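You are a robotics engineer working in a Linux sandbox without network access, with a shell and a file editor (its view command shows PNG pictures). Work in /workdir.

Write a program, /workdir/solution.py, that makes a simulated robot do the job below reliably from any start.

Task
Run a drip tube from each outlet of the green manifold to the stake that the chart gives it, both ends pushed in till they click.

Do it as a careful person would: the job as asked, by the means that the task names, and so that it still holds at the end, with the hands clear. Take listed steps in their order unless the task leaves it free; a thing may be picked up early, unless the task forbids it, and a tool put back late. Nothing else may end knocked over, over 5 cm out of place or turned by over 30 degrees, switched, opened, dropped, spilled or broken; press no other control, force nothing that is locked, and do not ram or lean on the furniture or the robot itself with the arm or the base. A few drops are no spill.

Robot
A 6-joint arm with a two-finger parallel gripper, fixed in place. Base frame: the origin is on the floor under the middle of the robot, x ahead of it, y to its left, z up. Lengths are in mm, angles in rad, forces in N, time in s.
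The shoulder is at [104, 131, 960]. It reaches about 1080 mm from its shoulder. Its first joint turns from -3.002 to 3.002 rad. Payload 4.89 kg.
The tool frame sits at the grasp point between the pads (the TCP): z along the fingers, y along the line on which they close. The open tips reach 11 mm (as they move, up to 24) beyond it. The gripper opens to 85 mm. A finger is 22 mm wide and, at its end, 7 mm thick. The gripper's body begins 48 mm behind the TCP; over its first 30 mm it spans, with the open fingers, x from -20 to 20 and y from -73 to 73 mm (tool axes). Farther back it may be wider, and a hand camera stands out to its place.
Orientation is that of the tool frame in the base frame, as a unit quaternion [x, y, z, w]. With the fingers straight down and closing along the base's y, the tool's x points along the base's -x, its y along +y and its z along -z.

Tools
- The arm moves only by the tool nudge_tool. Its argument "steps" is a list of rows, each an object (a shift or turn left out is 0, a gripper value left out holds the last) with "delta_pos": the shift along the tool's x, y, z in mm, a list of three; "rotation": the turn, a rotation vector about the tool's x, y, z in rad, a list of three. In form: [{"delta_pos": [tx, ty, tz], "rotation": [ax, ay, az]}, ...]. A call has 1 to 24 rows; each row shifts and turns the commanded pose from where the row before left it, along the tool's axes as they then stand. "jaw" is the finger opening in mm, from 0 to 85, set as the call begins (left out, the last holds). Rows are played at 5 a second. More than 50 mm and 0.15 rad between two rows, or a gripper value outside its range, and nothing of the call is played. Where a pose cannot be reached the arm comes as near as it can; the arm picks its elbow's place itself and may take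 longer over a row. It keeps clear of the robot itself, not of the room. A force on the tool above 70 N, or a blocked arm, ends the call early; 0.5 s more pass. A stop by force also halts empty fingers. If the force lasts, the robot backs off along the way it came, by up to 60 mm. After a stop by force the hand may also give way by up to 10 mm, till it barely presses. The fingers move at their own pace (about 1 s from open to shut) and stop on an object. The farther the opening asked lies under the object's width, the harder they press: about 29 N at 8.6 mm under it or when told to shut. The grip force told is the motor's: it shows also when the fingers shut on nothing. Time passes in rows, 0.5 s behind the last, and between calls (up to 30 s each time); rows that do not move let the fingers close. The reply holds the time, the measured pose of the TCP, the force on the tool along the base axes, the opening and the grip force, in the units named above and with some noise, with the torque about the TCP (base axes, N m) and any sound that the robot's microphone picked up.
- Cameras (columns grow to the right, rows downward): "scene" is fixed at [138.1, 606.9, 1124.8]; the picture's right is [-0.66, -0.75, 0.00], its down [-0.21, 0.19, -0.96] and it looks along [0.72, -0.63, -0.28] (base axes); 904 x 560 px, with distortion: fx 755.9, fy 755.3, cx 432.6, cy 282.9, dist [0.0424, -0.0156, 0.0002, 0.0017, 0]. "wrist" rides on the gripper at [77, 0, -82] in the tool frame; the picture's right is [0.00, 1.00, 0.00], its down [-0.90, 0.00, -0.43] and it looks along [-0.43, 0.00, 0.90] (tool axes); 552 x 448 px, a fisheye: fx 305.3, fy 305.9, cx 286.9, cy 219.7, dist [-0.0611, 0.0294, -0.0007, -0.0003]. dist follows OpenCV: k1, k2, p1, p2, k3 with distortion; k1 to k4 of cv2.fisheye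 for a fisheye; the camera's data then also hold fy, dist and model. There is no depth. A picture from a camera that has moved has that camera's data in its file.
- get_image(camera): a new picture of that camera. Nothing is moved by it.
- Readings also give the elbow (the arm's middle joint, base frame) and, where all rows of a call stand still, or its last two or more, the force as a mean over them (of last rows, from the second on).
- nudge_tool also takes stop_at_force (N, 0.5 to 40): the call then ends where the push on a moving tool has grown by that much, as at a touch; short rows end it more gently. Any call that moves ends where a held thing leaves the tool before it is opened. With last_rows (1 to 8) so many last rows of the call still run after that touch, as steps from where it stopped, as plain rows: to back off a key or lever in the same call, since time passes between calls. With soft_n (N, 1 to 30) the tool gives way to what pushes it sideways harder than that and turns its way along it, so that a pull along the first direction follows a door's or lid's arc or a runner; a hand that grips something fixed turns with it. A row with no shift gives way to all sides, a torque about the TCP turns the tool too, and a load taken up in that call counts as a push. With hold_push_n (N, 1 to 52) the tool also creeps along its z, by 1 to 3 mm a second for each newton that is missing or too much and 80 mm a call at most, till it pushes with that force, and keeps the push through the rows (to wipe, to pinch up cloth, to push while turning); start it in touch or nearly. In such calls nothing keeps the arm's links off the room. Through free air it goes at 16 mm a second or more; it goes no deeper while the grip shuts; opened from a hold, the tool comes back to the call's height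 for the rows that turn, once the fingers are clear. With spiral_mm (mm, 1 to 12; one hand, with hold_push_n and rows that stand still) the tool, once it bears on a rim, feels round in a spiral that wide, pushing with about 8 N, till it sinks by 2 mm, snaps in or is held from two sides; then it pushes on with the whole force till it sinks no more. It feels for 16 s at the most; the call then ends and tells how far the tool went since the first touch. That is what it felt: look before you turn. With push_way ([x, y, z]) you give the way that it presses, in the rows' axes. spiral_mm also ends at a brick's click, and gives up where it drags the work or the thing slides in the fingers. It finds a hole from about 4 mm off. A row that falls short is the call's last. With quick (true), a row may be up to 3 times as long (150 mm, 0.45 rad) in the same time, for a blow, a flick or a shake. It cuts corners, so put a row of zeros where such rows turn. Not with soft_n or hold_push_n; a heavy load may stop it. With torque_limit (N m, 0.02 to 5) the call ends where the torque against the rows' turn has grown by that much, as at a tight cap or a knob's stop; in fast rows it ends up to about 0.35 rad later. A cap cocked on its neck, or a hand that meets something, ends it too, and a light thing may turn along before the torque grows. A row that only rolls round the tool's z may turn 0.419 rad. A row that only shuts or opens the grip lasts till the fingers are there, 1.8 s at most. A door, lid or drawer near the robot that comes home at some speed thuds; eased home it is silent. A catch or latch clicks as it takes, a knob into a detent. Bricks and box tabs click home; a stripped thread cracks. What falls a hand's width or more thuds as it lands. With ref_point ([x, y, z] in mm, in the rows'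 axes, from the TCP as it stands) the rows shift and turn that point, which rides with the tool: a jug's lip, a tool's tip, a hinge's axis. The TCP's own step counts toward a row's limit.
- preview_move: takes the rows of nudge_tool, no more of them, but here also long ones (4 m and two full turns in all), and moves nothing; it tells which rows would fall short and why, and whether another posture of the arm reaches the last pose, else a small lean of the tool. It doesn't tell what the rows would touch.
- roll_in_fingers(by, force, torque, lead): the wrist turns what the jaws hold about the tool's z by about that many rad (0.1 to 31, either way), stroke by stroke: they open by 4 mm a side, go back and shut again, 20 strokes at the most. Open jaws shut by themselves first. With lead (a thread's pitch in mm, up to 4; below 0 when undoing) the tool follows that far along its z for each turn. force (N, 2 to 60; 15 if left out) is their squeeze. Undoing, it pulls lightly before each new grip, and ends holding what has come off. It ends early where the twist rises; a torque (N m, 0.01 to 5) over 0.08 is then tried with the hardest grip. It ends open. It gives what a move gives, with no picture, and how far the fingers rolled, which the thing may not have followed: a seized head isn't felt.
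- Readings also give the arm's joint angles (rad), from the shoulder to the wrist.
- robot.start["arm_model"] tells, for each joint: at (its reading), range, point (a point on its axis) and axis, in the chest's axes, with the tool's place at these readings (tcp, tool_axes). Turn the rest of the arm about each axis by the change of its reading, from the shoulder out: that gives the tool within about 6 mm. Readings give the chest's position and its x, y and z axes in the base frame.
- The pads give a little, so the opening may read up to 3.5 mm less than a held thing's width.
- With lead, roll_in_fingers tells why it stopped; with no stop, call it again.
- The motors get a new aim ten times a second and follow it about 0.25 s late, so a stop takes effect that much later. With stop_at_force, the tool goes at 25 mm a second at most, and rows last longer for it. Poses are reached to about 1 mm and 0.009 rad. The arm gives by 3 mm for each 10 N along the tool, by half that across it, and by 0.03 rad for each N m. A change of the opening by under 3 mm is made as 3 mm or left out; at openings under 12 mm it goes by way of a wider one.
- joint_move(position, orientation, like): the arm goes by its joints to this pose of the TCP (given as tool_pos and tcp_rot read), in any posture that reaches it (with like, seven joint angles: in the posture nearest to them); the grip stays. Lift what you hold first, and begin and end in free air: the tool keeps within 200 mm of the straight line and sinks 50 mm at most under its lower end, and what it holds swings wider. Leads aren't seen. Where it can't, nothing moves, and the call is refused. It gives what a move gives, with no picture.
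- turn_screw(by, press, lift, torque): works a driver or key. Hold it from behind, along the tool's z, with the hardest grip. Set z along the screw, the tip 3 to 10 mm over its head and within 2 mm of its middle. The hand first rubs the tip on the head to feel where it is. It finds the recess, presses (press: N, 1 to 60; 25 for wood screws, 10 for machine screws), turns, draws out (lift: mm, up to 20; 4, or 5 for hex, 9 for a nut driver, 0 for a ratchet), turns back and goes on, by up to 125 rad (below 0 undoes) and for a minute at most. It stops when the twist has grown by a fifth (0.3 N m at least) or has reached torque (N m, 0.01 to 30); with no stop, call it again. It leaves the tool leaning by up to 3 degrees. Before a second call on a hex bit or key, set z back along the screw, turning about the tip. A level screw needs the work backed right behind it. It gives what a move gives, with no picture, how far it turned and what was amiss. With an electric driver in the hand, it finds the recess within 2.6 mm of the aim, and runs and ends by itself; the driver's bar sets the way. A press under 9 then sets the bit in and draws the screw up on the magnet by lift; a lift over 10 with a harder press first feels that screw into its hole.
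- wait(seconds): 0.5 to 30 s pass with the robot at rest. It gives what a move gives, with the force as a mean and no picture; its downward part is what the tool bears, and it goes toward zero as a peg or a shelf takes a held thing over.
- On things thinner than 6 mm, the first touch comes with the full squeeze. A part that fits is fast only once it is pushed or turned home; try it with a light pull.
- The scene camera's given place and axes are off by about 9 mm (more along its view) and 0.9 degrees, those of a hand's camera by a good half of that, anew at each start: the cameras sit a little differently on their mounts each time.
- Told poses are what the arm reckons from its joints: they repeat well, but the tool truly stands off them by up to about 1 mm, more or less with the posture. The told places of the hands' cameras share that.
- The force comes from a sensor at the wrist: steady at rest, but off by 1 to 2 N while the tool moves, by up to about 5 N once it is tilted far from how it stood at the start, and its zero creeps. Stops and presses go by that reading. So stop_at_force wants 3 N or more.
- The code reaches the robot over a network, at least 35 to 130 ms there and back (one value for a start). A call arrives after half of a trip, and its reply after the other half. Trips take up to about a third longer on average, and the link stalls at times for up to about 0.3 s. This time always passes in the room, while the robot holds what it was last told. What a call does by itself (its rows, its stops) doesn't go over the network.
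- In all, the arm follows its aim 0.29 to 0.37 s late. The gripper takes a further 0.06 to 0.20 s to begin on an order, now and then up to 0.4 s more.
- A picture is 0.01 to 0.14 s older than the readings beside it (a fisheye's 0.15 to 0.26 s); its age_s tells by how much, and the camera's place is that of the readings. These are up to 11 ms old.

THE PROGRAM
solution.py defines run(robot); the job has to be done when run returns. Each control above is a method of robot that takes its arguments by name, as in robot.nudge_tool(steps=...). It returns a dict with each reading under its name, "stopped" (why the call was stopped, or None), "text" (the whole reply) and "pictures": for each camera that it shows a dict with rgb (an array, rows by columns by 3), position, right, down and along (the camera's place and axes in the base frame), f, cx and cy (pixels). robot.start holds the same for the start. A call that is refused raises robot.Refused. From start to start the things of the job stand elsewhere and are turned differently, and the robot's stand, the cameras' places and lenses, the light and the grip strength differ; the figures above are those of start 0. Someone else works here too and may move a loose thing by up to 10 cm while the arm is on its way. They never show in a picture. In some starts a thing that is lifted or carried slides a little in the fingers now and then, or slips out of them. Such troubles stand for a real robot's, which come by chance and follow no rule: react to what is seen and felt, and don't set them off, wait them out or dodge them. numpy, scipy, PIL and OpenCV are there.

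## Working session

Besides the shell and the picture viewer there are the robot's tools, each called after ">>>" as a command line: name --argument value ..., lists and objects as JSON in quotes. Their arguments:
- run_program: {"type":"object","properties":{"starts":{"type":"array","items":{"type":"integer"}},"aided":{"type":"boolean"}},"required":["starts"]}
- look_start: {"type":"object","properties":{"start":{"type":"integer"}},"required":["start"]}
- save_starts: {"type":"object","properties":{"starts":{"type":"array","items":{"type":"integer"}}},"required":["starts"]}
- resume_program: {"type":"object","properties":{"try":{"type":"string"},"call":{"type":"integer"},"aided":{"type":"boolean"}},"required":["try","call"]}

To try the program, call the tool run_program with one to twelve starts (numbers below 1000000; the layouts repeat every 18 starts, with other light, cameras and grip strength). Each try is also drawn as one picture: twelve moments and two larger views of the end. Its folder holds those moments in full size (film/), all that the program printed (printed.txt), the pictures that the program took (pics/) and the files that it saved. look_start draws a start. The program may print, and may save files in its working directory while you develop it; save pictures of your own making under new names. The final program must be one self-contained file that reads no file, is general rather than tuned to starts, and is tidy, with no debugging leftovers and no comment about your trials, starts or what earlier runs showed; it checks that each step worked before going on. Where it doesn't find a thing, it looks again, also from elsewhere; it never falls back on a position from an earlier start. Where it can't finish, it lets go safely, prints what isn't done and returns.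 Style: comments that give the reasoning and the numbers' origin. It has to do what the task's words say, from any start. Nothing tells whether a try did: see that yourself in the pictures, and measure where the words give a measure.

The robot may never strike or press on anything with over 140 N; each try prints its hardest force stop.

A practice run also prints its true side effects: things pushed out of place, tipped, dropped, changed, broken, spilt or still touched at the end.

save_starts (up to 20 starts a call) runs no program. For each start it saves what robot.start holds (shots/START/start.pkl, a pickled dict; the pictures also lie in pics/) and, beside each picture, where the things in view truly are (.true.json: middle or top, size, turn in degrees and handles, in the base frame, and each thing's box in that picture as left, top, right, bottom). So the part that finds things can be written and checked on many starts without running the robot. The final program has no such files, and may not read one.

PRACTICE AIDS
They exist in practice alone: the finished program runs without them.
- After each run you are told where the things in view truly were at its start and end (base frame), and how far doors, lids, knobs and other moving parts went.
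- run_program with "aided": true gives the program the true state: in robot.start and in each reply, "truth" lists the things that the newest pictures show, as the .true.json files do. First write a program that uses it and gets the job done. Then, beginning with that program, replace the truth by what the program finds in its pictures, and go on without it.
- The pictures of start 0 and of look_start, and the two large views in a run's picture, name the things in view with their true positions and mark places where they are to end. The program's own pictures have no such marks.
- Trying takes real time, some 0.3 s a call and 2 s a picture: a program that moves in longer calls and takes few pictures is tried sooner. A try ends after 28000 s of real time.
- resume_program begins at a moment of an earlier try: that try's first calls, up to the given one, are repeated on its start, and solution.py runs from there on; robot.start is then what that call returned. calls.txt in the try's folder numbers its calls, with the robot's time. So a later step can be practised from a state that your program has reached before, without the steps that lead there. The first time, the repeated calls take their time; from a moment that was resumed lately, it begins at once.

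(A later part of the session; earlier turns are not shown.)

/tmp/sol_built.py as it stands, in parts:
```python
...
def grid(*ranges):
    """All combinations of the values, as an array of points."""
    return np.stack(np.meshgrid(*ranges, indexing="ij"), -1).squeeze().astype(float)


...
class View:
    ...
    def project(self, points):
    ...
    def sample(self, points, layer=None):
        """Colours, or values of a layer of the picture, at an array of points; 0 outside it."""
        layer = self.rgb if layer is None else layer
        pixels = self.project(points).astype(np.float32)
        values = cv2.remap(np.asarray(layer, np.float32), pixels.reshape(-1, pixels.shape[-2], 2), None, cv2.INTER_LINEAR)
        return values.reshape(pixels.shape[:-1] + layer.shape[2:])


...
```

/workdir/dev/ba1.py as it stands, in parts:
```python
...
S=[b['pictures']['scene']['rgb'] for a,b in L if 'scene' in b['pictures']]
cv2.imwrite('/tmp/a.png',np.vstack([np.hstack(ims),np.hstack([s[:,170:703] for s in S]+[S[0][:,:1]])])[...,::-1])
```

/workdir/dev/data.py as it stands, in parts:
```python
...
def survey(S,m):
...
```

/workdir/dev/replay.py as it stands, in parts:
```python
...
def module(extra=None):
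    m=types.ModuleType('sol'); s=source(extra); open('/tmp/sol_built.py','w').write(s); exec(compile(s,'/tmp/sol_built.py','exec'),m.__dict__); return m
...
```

```bash
cd /workdir/dev; cat build.py rec.py exp_lay.py replay.py data.py mont.py exp_probe.py; ls /workdir/runs /workdir/shots
```

```text
import sys,glob,re
def source(extra=None,final=False):
    s=''.join(open(f).read() for f in sorted(glob.glob('/workdir/dev/src/*.py')))
    if final: return ''.join(l for l in s.splitlines(True) if not l.rstrip().endswith('# DEV')).rstrip()+'\n'
    if extra: s+=open(f'/workdir/dev/{extra}').read()
    return s+open('/workdir/dev/rec.py').read()
if __name__=='__main__':
    a=sys.argv[1] if len(sys.argv)>1 else None
    s=source(final=True) if a=='final' else source(a)
    compile(s,'solution.py','exec'); open('/workdir/solution.py','w').write(s)

# ---- development wrapper
robot_job = []
_run = run
def run(robot):
    import pickle, builtins, traceback
    if getattr(robot, '__dict__', {}).get('replay'): return _run(robot)
    log = []; out = open('out.txt', 'w'); now=[0,0]
    def strip(r): return {k: (v if k != 'pictures' else {c: {a: b for a, b in p.items() if a != 'rgb'} for c, p in v.items()}) for k, v in r.items()}
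    class R:
        start = robot.start; Refused = robot.Refused
        def __getattr__(s, name):
            def f(**k):
                r = getattr(robot, name)(**k); log.append((name, k, strip(r)))
                now[0]=r.get('time',now[0]); now[1]+=name=='get_image' and k['camera']=='wrist'
                return r
            return f
    def p(*a, **k): builtins.print(f'[c{len(log)} p{now[1]} {now[0]:.0f}s]', *a, file=out, flush=True)
    globals()['print'] = p
    np.set_printoptions(precision=2, suppress=True, linewidth=200, legacy='1.25')
    try: _run(R())
    except Exception: out.write(traceback.format_exc()); builtins.print('EXCEPTION')
    finally:
        pickle.dump((strip(robot.start), log), open('log.pkl', 'wb')); out.close()
def run(robot):
    job = Job(robot); arm=job.arm
    robot_job.append(job)
    pictures = job.survey_manifold()
    job.survey_stakes(pictures)
    for s,n in zip(job.stakes,'red yellow blue white purple orange'.split()): s.name=n
    print(job.middle,job.heading/DEG,[job.local(s.position).round(1) for s in job.stakes])
    lines=[(job.outlets[i],job.stakes[j]) for i,j in ((0,1),(5,5),(1,0),(4,4),(3,2),(2,3))]
    job.map_bench()
    for outlet,stake in lines:
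        side=np.sign(job.local(stake.position)[1])
        try:
            def cost(c):
                t=job.tilt_for(c.position,c.heading)
                return job.crowding(c)+1000*(job.hand_room(job.grasp_pose(c,t))<4)-0.1*job.local(c.position)[0]+5*abs(c.position[2]-job.bench-7.5)+300*(c.match<0.8)
            c=min(job.loose,key=cost); print('A',job.local(c.position),cost(c))
            tilt=max(job.tilt_for(c.position,c.heading),job.tilt_for(outlet.position,outlet.heading))
            tip=job.take(c,tilt)
            job.lay(c,outlet,side,tip,tilt)
            job.plug(outlet,side,tip,tilt)
            before=job.loose
            job.map_bench()
            goal=job.place([-215,job.local(outlet.position)[1]+side*340,6])
            c=min(job.loose,key=lambda c:norm(c.position-goal)+200*(min(norm(c.position-b.position) for b in before)<10)+300*(c.match<0.7))
            print('B',job.local(c.position),job.local(c.position)-job.local(goal),round(wrap(c.heading-job.heading)/DEG),cost(c))
            if cost(c)>1000: raise Trouble('B not graspable')
            tilt=max(job.tilt_for(c.position,c.heading),job.tilt_for(stake.position,stake.heading))
            tip=job.take(c,tilt)
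            job.glide(Pose(stake.point(-40,side*45,45),stake.heading,tilt).carrying(tip),20,40)
            job.plug(stake,-side,tip,tilt)
        except Trouble as t:
            print('TROUBLE',t); job.put_down()
        job.map_bench()
import pickle,glob,cv2,numpy as np,types,sys
from build import source
np.set_printoptions(precision=2,suppress=True,linewidth=200,legacy='1.25')
def module(extra=None):
    m=types.ModuleType('sol'); s=source(extra); open('/tmp/sol_built.py','w').write(s); exec(compile(s,'/tmp/sol_built.py','exec'),m.__dict__); return m
class End(BaseException): pass
def rundir(run):
    a=str(run).split('_')
    return glob.glob(f'/workdir/runs/{int(a[0]):03d}_'+(f'start{a[1]}' if len(a)>1 else '*'))[0]
def picfiles(d,c): return sorted(glob.glob(f'{d}/pics/*_{c}.png'),key=lambda f:int(f.split('/')[-1].split('_')[0]))
def load(f):
    import json
    p=json.load(open(f[:-4]+'.json')); p={k:(np.array(v) if isinstance(v,list) else v) for k,v in p.items()}
    p['rgb']=np.ascontiguousarray(cv2.imread(f)[...,::-1]); return p
class Replay:
    class Refused(Exception): pass
    def __init__(s,run,until=10**9):
        s.replay=True; s.dir=rundir(run); s.start,s.log=pickle.load(open(s.dir+'/log.pkl','rb')); s.i=0; s.until=until
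        s.files={c:picfiles(s.dir,c) for c in ('scene','wrist')}; s.n={'scene':0,'wrist':0}; s.fill(s.start)
    def fill(s,r):
        for c,p in r['pictures'].items():
            p['rgb']=np.ascontiguousarray(cv2.imread(s.files[c][s.n[c]])[...,::-1]); s.n[c]+=1
    def __getattr__(s,name):
        def f(**k):
            if s.i>=min(len(s.log),s.until): raise End()
            n,kk,r=s.log[s.i]; s.i+=1
            if n!=name: print('DIVERGED at',s.i,n,name); raise End()
            r=dict(r); r['pictures']={c:dict(p) for c,p in r['pictures'].items()}; s.fill(r); return r
        return f
import re,numpy as np,json,glob
from replay import *
def nums(s): return np.array([float(x) for x in re.findall(r'-?\d+\.?\d*',s)])
def survey(S,m):
    d=f'/workdir/runs/{"007" if S in (0,1,2,3,5,8) else "008"}_start{S}'
    L=[l.split('] ',1)[1] for l in open(d+'/out.txt')]
    a=nums([l for l in L if l.startswith('adjust')][-1]); mount=np.r_[a[:3],a[3:6]*np.pi/180]
    i=[k for k,l in enumerate(L) if l.startswith('middle')][0]; a=nums(L[i]); mid=a[:3]; h=a[3]*np.pi/180
    F=np.array([m.ahead(h),m.left(h),m.UP])
    st=[m.Port(mid+nums(l)[:3]@F,h) for l in L[i+3:i+9]]
    views=[m.View(load(f),mount) for f in picfiles(d,'wrist')]
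    scene=m.View(load(picfiles(d,'scene')[0]))
    return types.SimpleNamespace(dir=d,mount=mount,middle=mid,heading=h,F=F,stakes=st,views=views,tops=views[-3:],chart=views[-10],stakeviews=views[-9:-3],calib=views[-17:-10],scene=scene)
import sys,glob,cv2,numpy as np
# mont.py run_dir kind cols scale [indices...]
run,kind,cols,scale=sys.argv[1],sys.argv[2],int(sys.argv[3]),float(sys.argv[4])
from replay import rundir
run=rundir(run)
fs=sorted(glob.glob(f'{run}/pics/*_{kind}.png'),key=lambda f:int(f.split('/')[-1].split('_')[0]))
allf=list(fs)
if len(sys.argv)>5: fs=eval('fs['+sys.argv[5]+']') if ':' in sys.argv[5] else [fs[int(i)] for i in sys.argv[5:]]
ims=[]
for f in fs:
    ix=allf.index(f)
    im=cv2.imread(f)
    if kind=='wrist': im=im[::-1,::-1]
    im=cv2.resize(im,None,fx=scale,fy=scale,interpolation=cv2.INTER_AREA)
    cv2.putText(im,'p%d'%ix,(3,im.shape[0]-5),0,.5,(0,255,255),1); ims.append(im)
while len(ims)%cols: ims.append(ims[0]*0)
cv2.imwrite(f'/tmp/{kind}.png',np.vstack([np.hstack(ims[i:i+cols]) for i in range(0,len(ims),cols)]))
def run(robot):
    arm=Arm(robot); p0=arm.aim; F=frame(p0.heading)
    tip=seat(p0.tilt)+BARB_TIP*np.array([-np.cos(p0.tilt),0,np.sin(p0.tilt)])+[0,0,.8]
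    hole=p0.point(tip)+7*F[0]
    def pose(d,dy=0,dz=-0.3,pitch=0,yaw=0,roll=0): return Pose(hole+np.array([d,dy,dz])@F,p0.heading+yaw*DEG,p0.tilt+pitch*DEG,roll*DEG).carrying(tip)
    arm.move(pose(-7),rest=5); z=arm.force; t0=np.array(arm.reading['wrist_torque']); robot.get_image(camera='wrist')
    def go(name,*way,**k):
        arm.move(*way,rest=3,**k); robot.get_image(camera='wrist'); print(name,(F@(arm.pose.point(tip)-hole)).round(1),(F@(arm.force-z)).round(1),(F@(arm.reading['wrist_torque']-t0)).round(2),arm.opening,arm.heard)
    for d in (2,4,6,8,10,12): go(f'push{d}',pose(d),step=2)
    for d in range(11,22):
        go(f'on{d}',pose(d,roll=12),pose(d,roll=-12),pose(d))
        if arm.heard: break
    go('relax',arm.aim.at(arm.pose.position))
    arm.grip(22); go('open',arm.aim)
/workdir/runs:
002_start0
003_start0
004_start0
005_start0
006_start1
006_start13
006_start5
007_start0
007_start1
007_start2
007_start3
007_start4
007_start5
007_start6
007_start7
007_start8
008_start10
008_start11
008_start12
008_start13
008_start14
008_start15
008_start16
008_start17
008_start4
008_start6
008_start7
008_start9
009_start0
010_start0
010_start4
011_start0
011_start17
011_start2
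011_start9
012_start2
013_start2
014_start2

/workdir/shots:
0
1
10
11
12
13
14
15
16
17
2
3
4
5
6
7
8
9
```

```bash
cd /workdir/dev; ls /workdir/runs/011_start0 /workdir/runs/011_start0/film; cut -c1-260 /workdir/runs/011_start0/out.txt; cat /workdir/shots/0/pics/*scene*true.json | head -c 3000
```

```text
/workdir/runs/011_start0:
calls.txt
film
film.png
log.pkl
out.txt
pics
printed.txt
solution.py

/workdir/runs/011_start0/film:
00_0s.png
01_52s.png
02_91s.png
03_135s.png
04_210s.png
05_267s.png
06_387s.png
07_463s.png
08_557s.png
09_623s.png
10_691s.png
11_753s.png
[c16 p8 26s] rows seen 7
[c16 p8 26s] adjust [-1.16 -0.86 -0.07] [-0.33 -0.7  -0.4 ] [6, 3, 6, 6, 6, 3, 6] 0.55 0.16
[c16 p8 26s] adjust [-1.16 -0.86 -0.07] [-0.33 -0.7  -0.4 ] [6, 3, 6, 6, 6, 3, 6] 0.56 0.16
[c32 p16 52s] adjust [-1.72 -0.87 -0.22] [-0.31 -0.56  0.22] [7, 4, 6, 8, 8, 3, 7, 4, 5, 3, 3, 4, 3, 5] 0.56 0.16
[c32 p16 52s] [911.31  43.35 776.11] 2.060470779803766 [array([ 43.2, 334.1, 101.8]), array([ 34.1, 262.6, 101.9]), array([ 25.2, 191.1, 101.9]), array([ -16.7, -194. ,  102. ]), array([ -25.4, -265.5,  101.8]), array([ -34.2, -337.1,  101.8])]
[c42 p21 68s] map [(-86, -264, 7, -90, -6, 0.96), (-62, -194, 7, -88, -2, 0.96), (-25, -34, 7, -107, 2, 0.96), (-59, 264, 7, 86, -6, 0.96), (-134, 285, 7, 91, -6, 0.95), (-122, 381, 8, 131, -2, 0.95), (-117, -172, 7, -98, 0, 0.95), (-181, 144, 7, 88, -2, 0.95)
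[c42 p21 68s] A [-59.12 264.4    6.99] 8.479611943547336
[c46 p23 77s] inspect [-58.9  264.22   6.46] -1.1 0.95 [ 0.22 -0.17 -0.53]
[c52 p23 89s] take True 0.6 12.8 [-0.03 -0.07  0.77] [-0.82 -0.97  0.41] 4
[c57 p25 99s] glide 12.8 [ 0.6 -1.4 -1.6]  0.7
[c59 p25 105s] glide 12.8 [ 0.4 -1.7 -2.1]  0.5
[c61 p25 110s] glide 12.8 [-1.1 -0.7 -0.3]  0.3
[c64 p26 112s] NO HOLE
[c75 p27 126s] plug outlet 1 snap 16.0 (array([ 4.3, -0.1, -1.2]), array([-3.4, -1. , -2.8])) (array([11.8, -0.3, -1. ]), array([-12.1,  -1.4,   1.4])) [(4.3, -3.4), (6.7, -6.3), (7.4, -7.9), (7.7, -9.5), (8.4, -11.1), (9.1, -12.6), (9.6, -12.7), (10.4, -13.2)
[c90 p33 147s] map [(-102, -262, 243, -8, 1, 0.97), (-25, -35, 7, -106, -1, 0.96), (-86, -264, 8, -92, -3, 0.96), (-122, 381, 8, 131, -2, 0.96), (-197, 253, 8, 100, -6, 0.95), (-117, -172, 7, -98, 0, 0.95), (-135, 284, 8, 91, -6, 0.95), (-120, 191, 8, 86, -7, 
[c90 p33 147s] B [-231.46  414.19    8.88] [-16.46 -15.84   2.88] 87 30.04758780347093
[c94 p35 158s] inspect [-230.99  414.12    7.99] -2.0 0.93 [ 0.48 -0.05 -0.89]
[c100 p35 169s] take True 0.4 12.8 [0.76 0.13 0.66] [-0.86 -0.69  0.44] 8
[c104 p37 177s] glide 12.8 [-0.8 -0.4 -0.4] snap 0.7
[c107 p38 179s] hole [ 0.44 -0.23  0.  ]
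[c114 p39 189s] plug yellow snap 12.0 (array([ 5.8, -0.1, -0. ]), array([-2.6, -0.7, -0.6])) (array([11.5, -0.2,  0. ]), array([-5.2, -1.6, -0.1])) [(5.8, -2.6), (7.8, -5.7), (8.4, -8.5), (10.1, -4.9), (11.5, -5.2)]
[c115 p39 190s] slide (array([12.5, -0.1, -0. ]), array([-12.3,  -1.5,   0.4]))
[c129 p45 210s] map [(-25, -35, 8, -107, 0, 0.96), (-87, -264, 8, -91, -5, 0.96), (-181, 144, 7, 88, 0, 0.96), (-122, 381, 8, 131, -1, 0.95), (-118, -172, 8, -97, -3, 0.95), (-135, 285, 8, 91, -7, 0.95), (-197, 253, 7, 100, -5, 0.95), (-101, -224, 248, 171, 39
[c129 p45 210s] A [-134.56  284.59    7.59] 13.894520176566397
[c133 p47 221s] inspect [-134.16  284.21    7.67] -1.3 0.94 [ 0.41 -0.36  0.08]
[c139 p47 232s] take False 0.6 12.8 [-0.18 -0.31  0.11] [-1.49  0.06  3.34] 4
[c144 p49 242s] glide 12.8 [ 0.4 -0.8 -2.2] snap 0.9
[c146 p49 248s] glide 12.8 [-0.1 -0.5 -1.6] snap 0.8
[c148 p49 254s] glide 12.8 [-1.1 -0.8 -0.3] snap 0.6
[c151 p50 256s] hole [ 0.68 -0.16  0.  ]
[c159 p51 266s] plug outlet 6 snap 13.0 (array([ 5.9, -0.3, -0.6]), array([-3.7, -0.3,  0.1])) (array([11.8, -0.3, -0.3]), array([-6.4, -0.8,  0.3])) [(5.9, -3.7), (7.7, -7.5), (8.1, -8.7), (9.4, -7.5), (10.7, -6.6), (11.8, -6.4)]
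[c174 p57 287s] map [(-89, -271, 8, -94, -6, 0.96), (-25, -35, 8, -106, 0, 0.96), (-122, 381, 8, 130, -3, 0.96), (-181, 144, 8, 88, 1, 0.95), (-118, 186, 7, 91, -3, 0.95), (-197, 253, 7, 100, -5, 0.95), (-100, -226, 245, 171, 39, 0.94), (-225, -312, 9, -87, -5
[c174 p57 287s] B [-259.86 -405.72   14.61] [-44.86  24.39   8.61] -98 61.54512873916897
[c178 p59 298s] inspect [-258.88 -406.17    7.84] -0.2 0.89 [ 0.99 -0.42 -6.77]
[c184 p59 312s] take True 0.7 12.8 [ 0.58 -0.06  0.94] [-0.33 -0.27  0.53] 4
[c188 p61 319s] glide 12.8 [-0.7  0.2  0.2] snap 0.8
[c191 p62 321s] NO HOLE
[c199 p63 332s] plug orange snap 13.0 (array([ 5.8, -0.1, -0.1]), array([-1.3,  1.8, -0.4])) (array([11.7, -0.1, -0.1]), array([-5.6,  1.4,  2.6])) [(5.8, -1.3), (7.9, -6.3), (8.3, -7.0), (10.7, -5.6), (10.7, -5.5), (11.7, -5.6)]
[c200 p63 334s] slide (array([14.5, -0.9, -0.2]), array([-11.1,  -1. ,   2.4]))
[c214 p69 353s] map [(-25, -35, 8, -106, 0, 0.96), (-122, 381, 8, 130, -2, 0.96), (-88, -271, 7, -94, -5, 0.95), (-181, 144, 8, 88, 1, 0.95), (-197, 253, 7, 100, -5, 0.94), (-118, 186, 7, 92, 1, 0.94), (-99, -215, 242, 139, 52, 0.93), (-225, -312, 9, -88, -5, 
[c214 p69 353s] A [-121.82  381.03    7.69] 13.133035960175205
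[c218 p71 364s] inspect [-120.87  380.93    6.9 ] -1.8 0.96 [ 0.96 -0.07 -0.79]
[c224 p71 376s] take True 0.4 12.8 [-0.82 -0.07  1.01] [-0.24 -0.38  0.58] 4
[c229 p73 387s] glide 12.8 [ 0.3 -1.4 -1.4] snap 0.6
[c231 p73 393s] glide 12.8 [ 0.4 -2.4 -1.7] snap 1.1
[c233 p73 398s] glide 12.8 [-0.6 -0.7  0. ] snap 0.5
[c236 p74 400s] NO HOLE
[c246 p75 413s] plug outlet 2 snap 15.0 (array([ 5.3, -0.1, -0.8]), array([-3.2, -2.1,  0.2])) (array([12.6, -0.3, -0.8]), array([-8.8, -0.7,  0.8])) [(5.3, -3.2), (7.5, -5.9), (8.0, -6.4), (8.5, -7.9), (9.0, -9.1), (10.2, -9.3), (11.5, -9.0), (12.6, -8.8)]
[c261 p81 434s] map [(-88, -271, 7, -95, -4, 0.95), (-198, 253, 8, 101, -5, 0.95), (-180, 143, 7, 87, 2, 0.94), (-119, 186, 7, 91, -2, 0.94), (-232, 372, 9, 81, -4, 0.93), (-97, -216, 239, 138, 51, 0.93), (-225, -312, 9, -87, -7, 0.92), (-277, -192, 9, -106, 1
[c261 p81 434s] B [-231.68  372.09    8.95] [-16.68 -21.91   2.95] 81 30.411911480511442
[c265 p83 445s] inspect [-231.27  372.17    7.98] -3.3 0.93 [ 0.4   0.09 -0.97]
[c271 p83 456s] take True 0.4 12.8 [ 0.6  -0.74  0.9 ] [-0.95 -1.08  0.88] 17
[c275 p85 463s] glide 12.8 [-1.1 -1.6 -0.1] snap 0.5
[c278 p86 466s] hole [ 0.77 -0.54  0.  ]
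[c287 p87 477s] plug red snap 14.0 (array([ 4.4,  0.1, -0.2]), array([-0.5,  0.1, -0.2])) (array([11.7,  0.2, -0.1]), array([-7. , -2.2,  0.5])) [(4.4, -0.5), (7.0, -5.8), (7.9, -7.7), (8.2, -9.1), (8.8, -10.3), (11.0, -6.8), (11.7, -7.0)]
[c288 p87 479s] slide (array([14.9,  1.4, -0.1]), array([-10.4,  -0.3,   0.2]))
[c302 p93 499s] map [(-178, 143, 7, 87, 3, 0.96), (-96, -229, 240, 169, 39, 0.95), (-89, -270, 8, -93, -7, 0.95), (-198, 253, 8, 101, -4, 0.95), (-225, -312, 9, -87, -6, 0.93), (-97, -216, 238, 138, 52, 0.93), (-277, -192, 9, -106, -1, 0.9), (-118, 185, 7, 88,
[c302 p93 499s] A [-118.39  185.2     7.27] 16.991935496794824
[c306 p95 509s] inspect [-118.27  185.73    8.  ] -1.0 0.87 [0.1  0.53 0.73]
[c312 p95 521s] take True 0.6 12.8 [ 0.25 -0.32  0.94] [-0.97 -0.55  0.57] 4
[c316 p97 527s] glide 0.0 [-3.6 -1.4  3.8] snapthud 341.9
[c317 p97 527s] TROUBLE the connector slipped out of the fingers
[c328 p102 544s] map [(-198, 253, 8, 102, -4, 0.94), (-225, -312, 9, -87, -6, 0.92), (-277, -193, 9, -106, 1, 0.9), (-145, -269, 10, -74, 0, 0.9), (-93, -232, 234, 81, 43, 0.9), (-179, 144, 8, 86, -1, 0.86), (-109, 248, 103, 46, -6, 0.85), (-113, -254, 230, 16
[c328 p102 544s] A [-197.79  253.03    8.02] 22.378765126425627
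[c332 p104 556s] inspect [-197.46  252.93    7.81] -1.1 0.91 [ 0.33 -0.08 -0.21]
[c338 p104 568s] take True 0.7 12.8 [-0.52 -1.37  1.  ] [-1.3   0.03  0.62] 4
[c343 p106 579s] glide 12.8 [ 0.  -1.5 -1.9] snapthud 3.6
[c345 p106 584s] glide 12.8 [ 0.  -1.8 -1.9] snapthud 1.7
[c347 p106 590s] glide 12.8 [-0.9  0.1 -0.1] snapthud 4.3
[c350 p107 592s] NO HOLE
[c360 p108 605s] plug outlet 4 snap 15.0 (array([ 3.9, -0.3, -1. ]), array([-4.3,  0.2,  0.7])) (array([11.4, -0.1, -1.3]), array([-10.8,  -0.4,   1.4])) [(3.9, -4.3), (6.7, -6.7), (7.2, -8.0), (7.6, -8.7), (8.0, -10.5), (9.3, -10.8), (9.9, -11.1), (11.4, -10.
[c375 p114 626s] map [(-225, -312, 9, -87, -7, 0.93), (-257, 279, 9, 92, -7, 0.93), (-146, -269, 9, -75, 1, 0.92), (-95, -229, 235, 80, 43, 0.9), (-148, 188, 9, 97, 13, 0.89), (-179, 144, 8, 84, -4, 0.89), (-109, 247, 102, 47, -5, 0.85), (-111, -253, 227, -25,
[c375 p114 626s] B [-257.38  278.88    8.89] [-42.38 -43.07   2.89] 92 32.707431015828675
[c379 p116 637s] inspect [-257.07  278.8     8.1 ] 1.0 0.9 [ 0.32 -0.07 -0.8 ]
[c385 p116 648s] take False 0.6 12.8 [-0.13 -1.75  0.05] [-0.61  0.15  3.24] 4
[c389 p118 656s] glide 12.8 [-1.2 -0.7 -0.1] snap 3.0
[c392 p119 658s] NO HOLE
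[c395 p120 664s] MISSED [(array([ 1.3, -0.1, -0.6]), array([-0.2,  0.4, -0.6]))]
[c396 p120 665s] TROUBLE missed the hole
[c408 p125 682s] map [(-94, -233, 235, 171, 39, 0.95), (-224, -312, 10, -87, -6, 0.92), (-146, -269, 10, -75, 2, 0.92), (-148, 188, 9, 96, 13, 0.88), (-179, 144, 8, 85, -4, 0.86), (-105, -262, 217, -25, -32, 0.86), (-108, 247, 102, 47, -5, 0.85), (-112, -256, 
[c408 p125 682s] A [-148.04  188.01    8.79] 21.24883880969203
[c412 p127 694s] inspect [-147.79  188.43    8.2 ] 9.5 0.82 [ 0.23  0.43 -0.59]
[c418 p127 704s] take True 0.8 12.8 [ 0.11 -1.38  2.19] [-1.4  -0.67  1.78] 4
[c423 p129 714s] glide 12.8 [  0.3   0.3 -29.7] pop, thud 4.7
[c425 p129 720s] glide 12.8 [  1.1   8.5 -34.7] pop, thud 5.7
[c427 p129 725s] glide 12.8 [-0.9 -6.1  1.3] pop, thud 3.2
[c430 p130 728s] hole [0.33 0.05 0.  ]
[c433 p131 734s] MISSED [(array([ 1.4, -1. , -0.2]), array([-0.6, -0.5, -0.8]))]
[c434 p131 734s] TROUBLE missed the hole
[c446 p136 753s] map [(-134, -390, 8, -87, -8, 0.94), (-220, 161, 8, 65, -2, 0.94), (-260, -271, 10, -59, -2, 0.88), (-306, -266, 11, -97, -30, 0.87), (-33, 26, 16, 22, -31, 0.86), (-97, -272, 200, -28, -31, 0.83), (-211, -29, 106, 69, 25, 0.8), (-112, -255, 2
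{"time_s": 0.0, "things": [{"name": "drip tube", "centre": [715.0, -48.0, 739.0], "corners": [[726.0, 164.0, 743.0], [726.0, 164.0, 743.0], [698.0, -259.0, 743.0], [698.0, -259.0, 743.0]], "top_z": 743.0, "box": [390, 331, 644, 417]}, {"name": "tube connector", "centre": [726.0, 183.0, 743.0], "size": [13.0, 13.0, 42.0], "yaw": 9.0, "tilt": 90, "foot_top_z": [736.0, 749.0], "box": [356, 411, 391, 429]}, {"name": "tube connector", "centre": [700.0, -278.0, 743.0], "size": [13.0, 13.0, 42.0], "yaw": -180.0, "tilt": 90, "foot_top_z": [736.0, 749.0], "box": [641, 323, 659, 335]}, {"name": "drip tube", "centre": [694.0, 64.0, 739.0], "corners": [[711.0, 273.0, 743.0], [711.0, 273.0, 743.0], [647.0, -142.0, 743.0], [647.0, -142.0, 743.0]], "top_z": 743.0, "box": [310, 363, 623, 456]}, {"name": "tube connector", "centre": [706.0, 291.0, 743.0], "size": [13.0, 13.0, 42.0], "yaw": -167.0, "tilt": 90, "foot_top_z": [735.0, 750.0], "box": [277, 451, 312, 474]}, {"name": "tube connector", "centre": [643.0, -161.0, 743.0], "size": [13.0, 13.0, 42.0], "yaw": -13.0, "tilt": 90, "foot_top_z": [736.0, 750.0], "box": [620, 356, 649, 369]}, {"name": "drip tube", "centre": [807.0, 2.0, 743.0], "corners": [[837.0, -207.0, 743.0], [787.0, 213.0, 744.0], [787.0, 213.0, 744.0], [837.0, -207.0, 743.0]], "top_z": 744.0, "box": [320, 313, 542, 410]}, {"name": "tube connector", "centre": [787.0, 232.0, 743.0], "size": [13.0, 13.0, 42.0], "yaw": -166.0, "tilt": 87, "foot_top_z": [734.0, 752.0], "box": [285, 405, 322, 423]}, {"name": "tube connector", "centre": [836.0, -226.0, 743.0], "size": [13.0, 13.0, 42.0], "yaw": -2.0, "tilt": 90, "foot_top_z": [735.0, 750.0], "box": [540, 307, 561, 318]}, {"name": "drip tube", "centre": [880.0, 228.0, 739.0], "corners": [[893.0, 24.0, 743.0], [789.0, 408.0, 743.0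], [789.0, 408.0, 743.0], [893.0, 24.0, 743.0]], "top_z": 743.0, "box": [138, 339, 395, 470]}, {"name": "tube connector", "centre": [776.0, 421.0, 743.0], "size": [13.0, 13.0, 42.0], "yaw": -145.0, "tilt": 90, "foot_top_z": [736.0, 749.0], "box": [114, 467, 141, 496]}, {"name": "tube connector", "centre": [888.0, 5.0, 743.0], "size": [13.0, 13.0, 42.0], "yaw": -9.0, "tilt": 90, "foot_top_z": [736.0, 749.0], "box": [395, 333, 424, 345]}, {"name": "drip tube", "centre": [794.0, 95.0, 739.0], "corners": [[803.0, -116.0, 743.0], [770.0, 306.0, 743.0], [770.0, 306.0, 743.0], [803.0, -116.0, 743.0]], "top_z": 743.0, "box": [250, 333, 516, 444]}, {"name": "tube connector", "centre": [768.0, 325.0, 743.0], "size": [13.0, 13.0, 42.0], "yaw": 19.0, "tilt": 90, "foot_top_z": [736.0, 749.0], "box": [211, 439, 252, 460]}, {"name": "tube connector", "centre": [801.0, -135.0, 743.0], "size": [13.0, 13.0, 42.0], "yaw": 131.0, "tilt": 90, "foot_top_z": [736.0, 749.0], "box": [514, 327, 539, 338]}, {"name": "drip tube", "centre": [849.0, 76.0, 739.0], "corners": [[857.0, -136.0, 743.0], [844.0, 288.0, 743.0], [844.0, 288.0, 743.0], [857.0, -136.0, 743.0]], "top_z": 743.0, "box": [233, 320, 499, 
```

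View /workdir/start0/pics/000_scene.png

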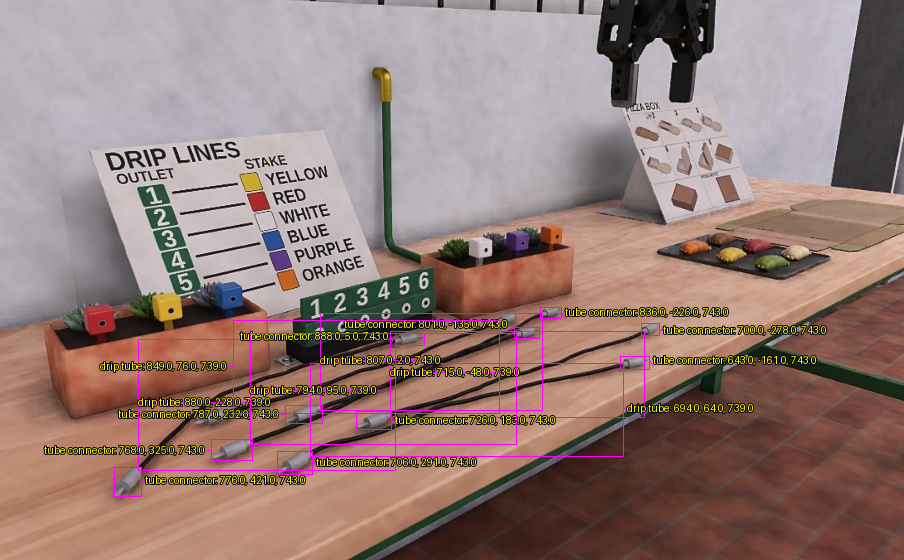

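```bash
cd /workdir/dev; cat > /tmp/lay.py <<'E'
import sys; sys.path.insert(0,'/workdir/dev')
from data import *
m=module('exp_lay.py')
ims=[]
for S in range(18):
    d=survey(S,m)
    P=np.r_[d.middle[:2],d.middle[2]-40]+m.grid(np.arange(100,-340,-2.),np.arange(560,-560,-2.),4)@d.F
    best=np.full(P.shape[:2],1e9); im=np.zeros(P.shape)
    for v in d.tops:
        px=v.project(P); c=np.hypot(px[...,0]-276,(px[...,1]-300)*.6); c[(px[...,1]>446)|(px[...,1]<1)]=1e8
        s=v.sample(P); w=c<best; im[w]=s[w]; best[w]=c[w]
    im=np.ascontiguousarray(im[...,::-1].astype(np.uint8)); cv2.putText(im,str(S),(5,20),0,.7,(0,255,255),2); ims.append(im)
cv2.imwrite('/tmp/a.png',np.vstack([np.hstack(ims[i:i+3]) for i in range(0,18,3)]))
E
python3 /tmp/lay.py; python3 mont.py 11_0 wrist 3 1 88:94
```

```text
(no output)
```

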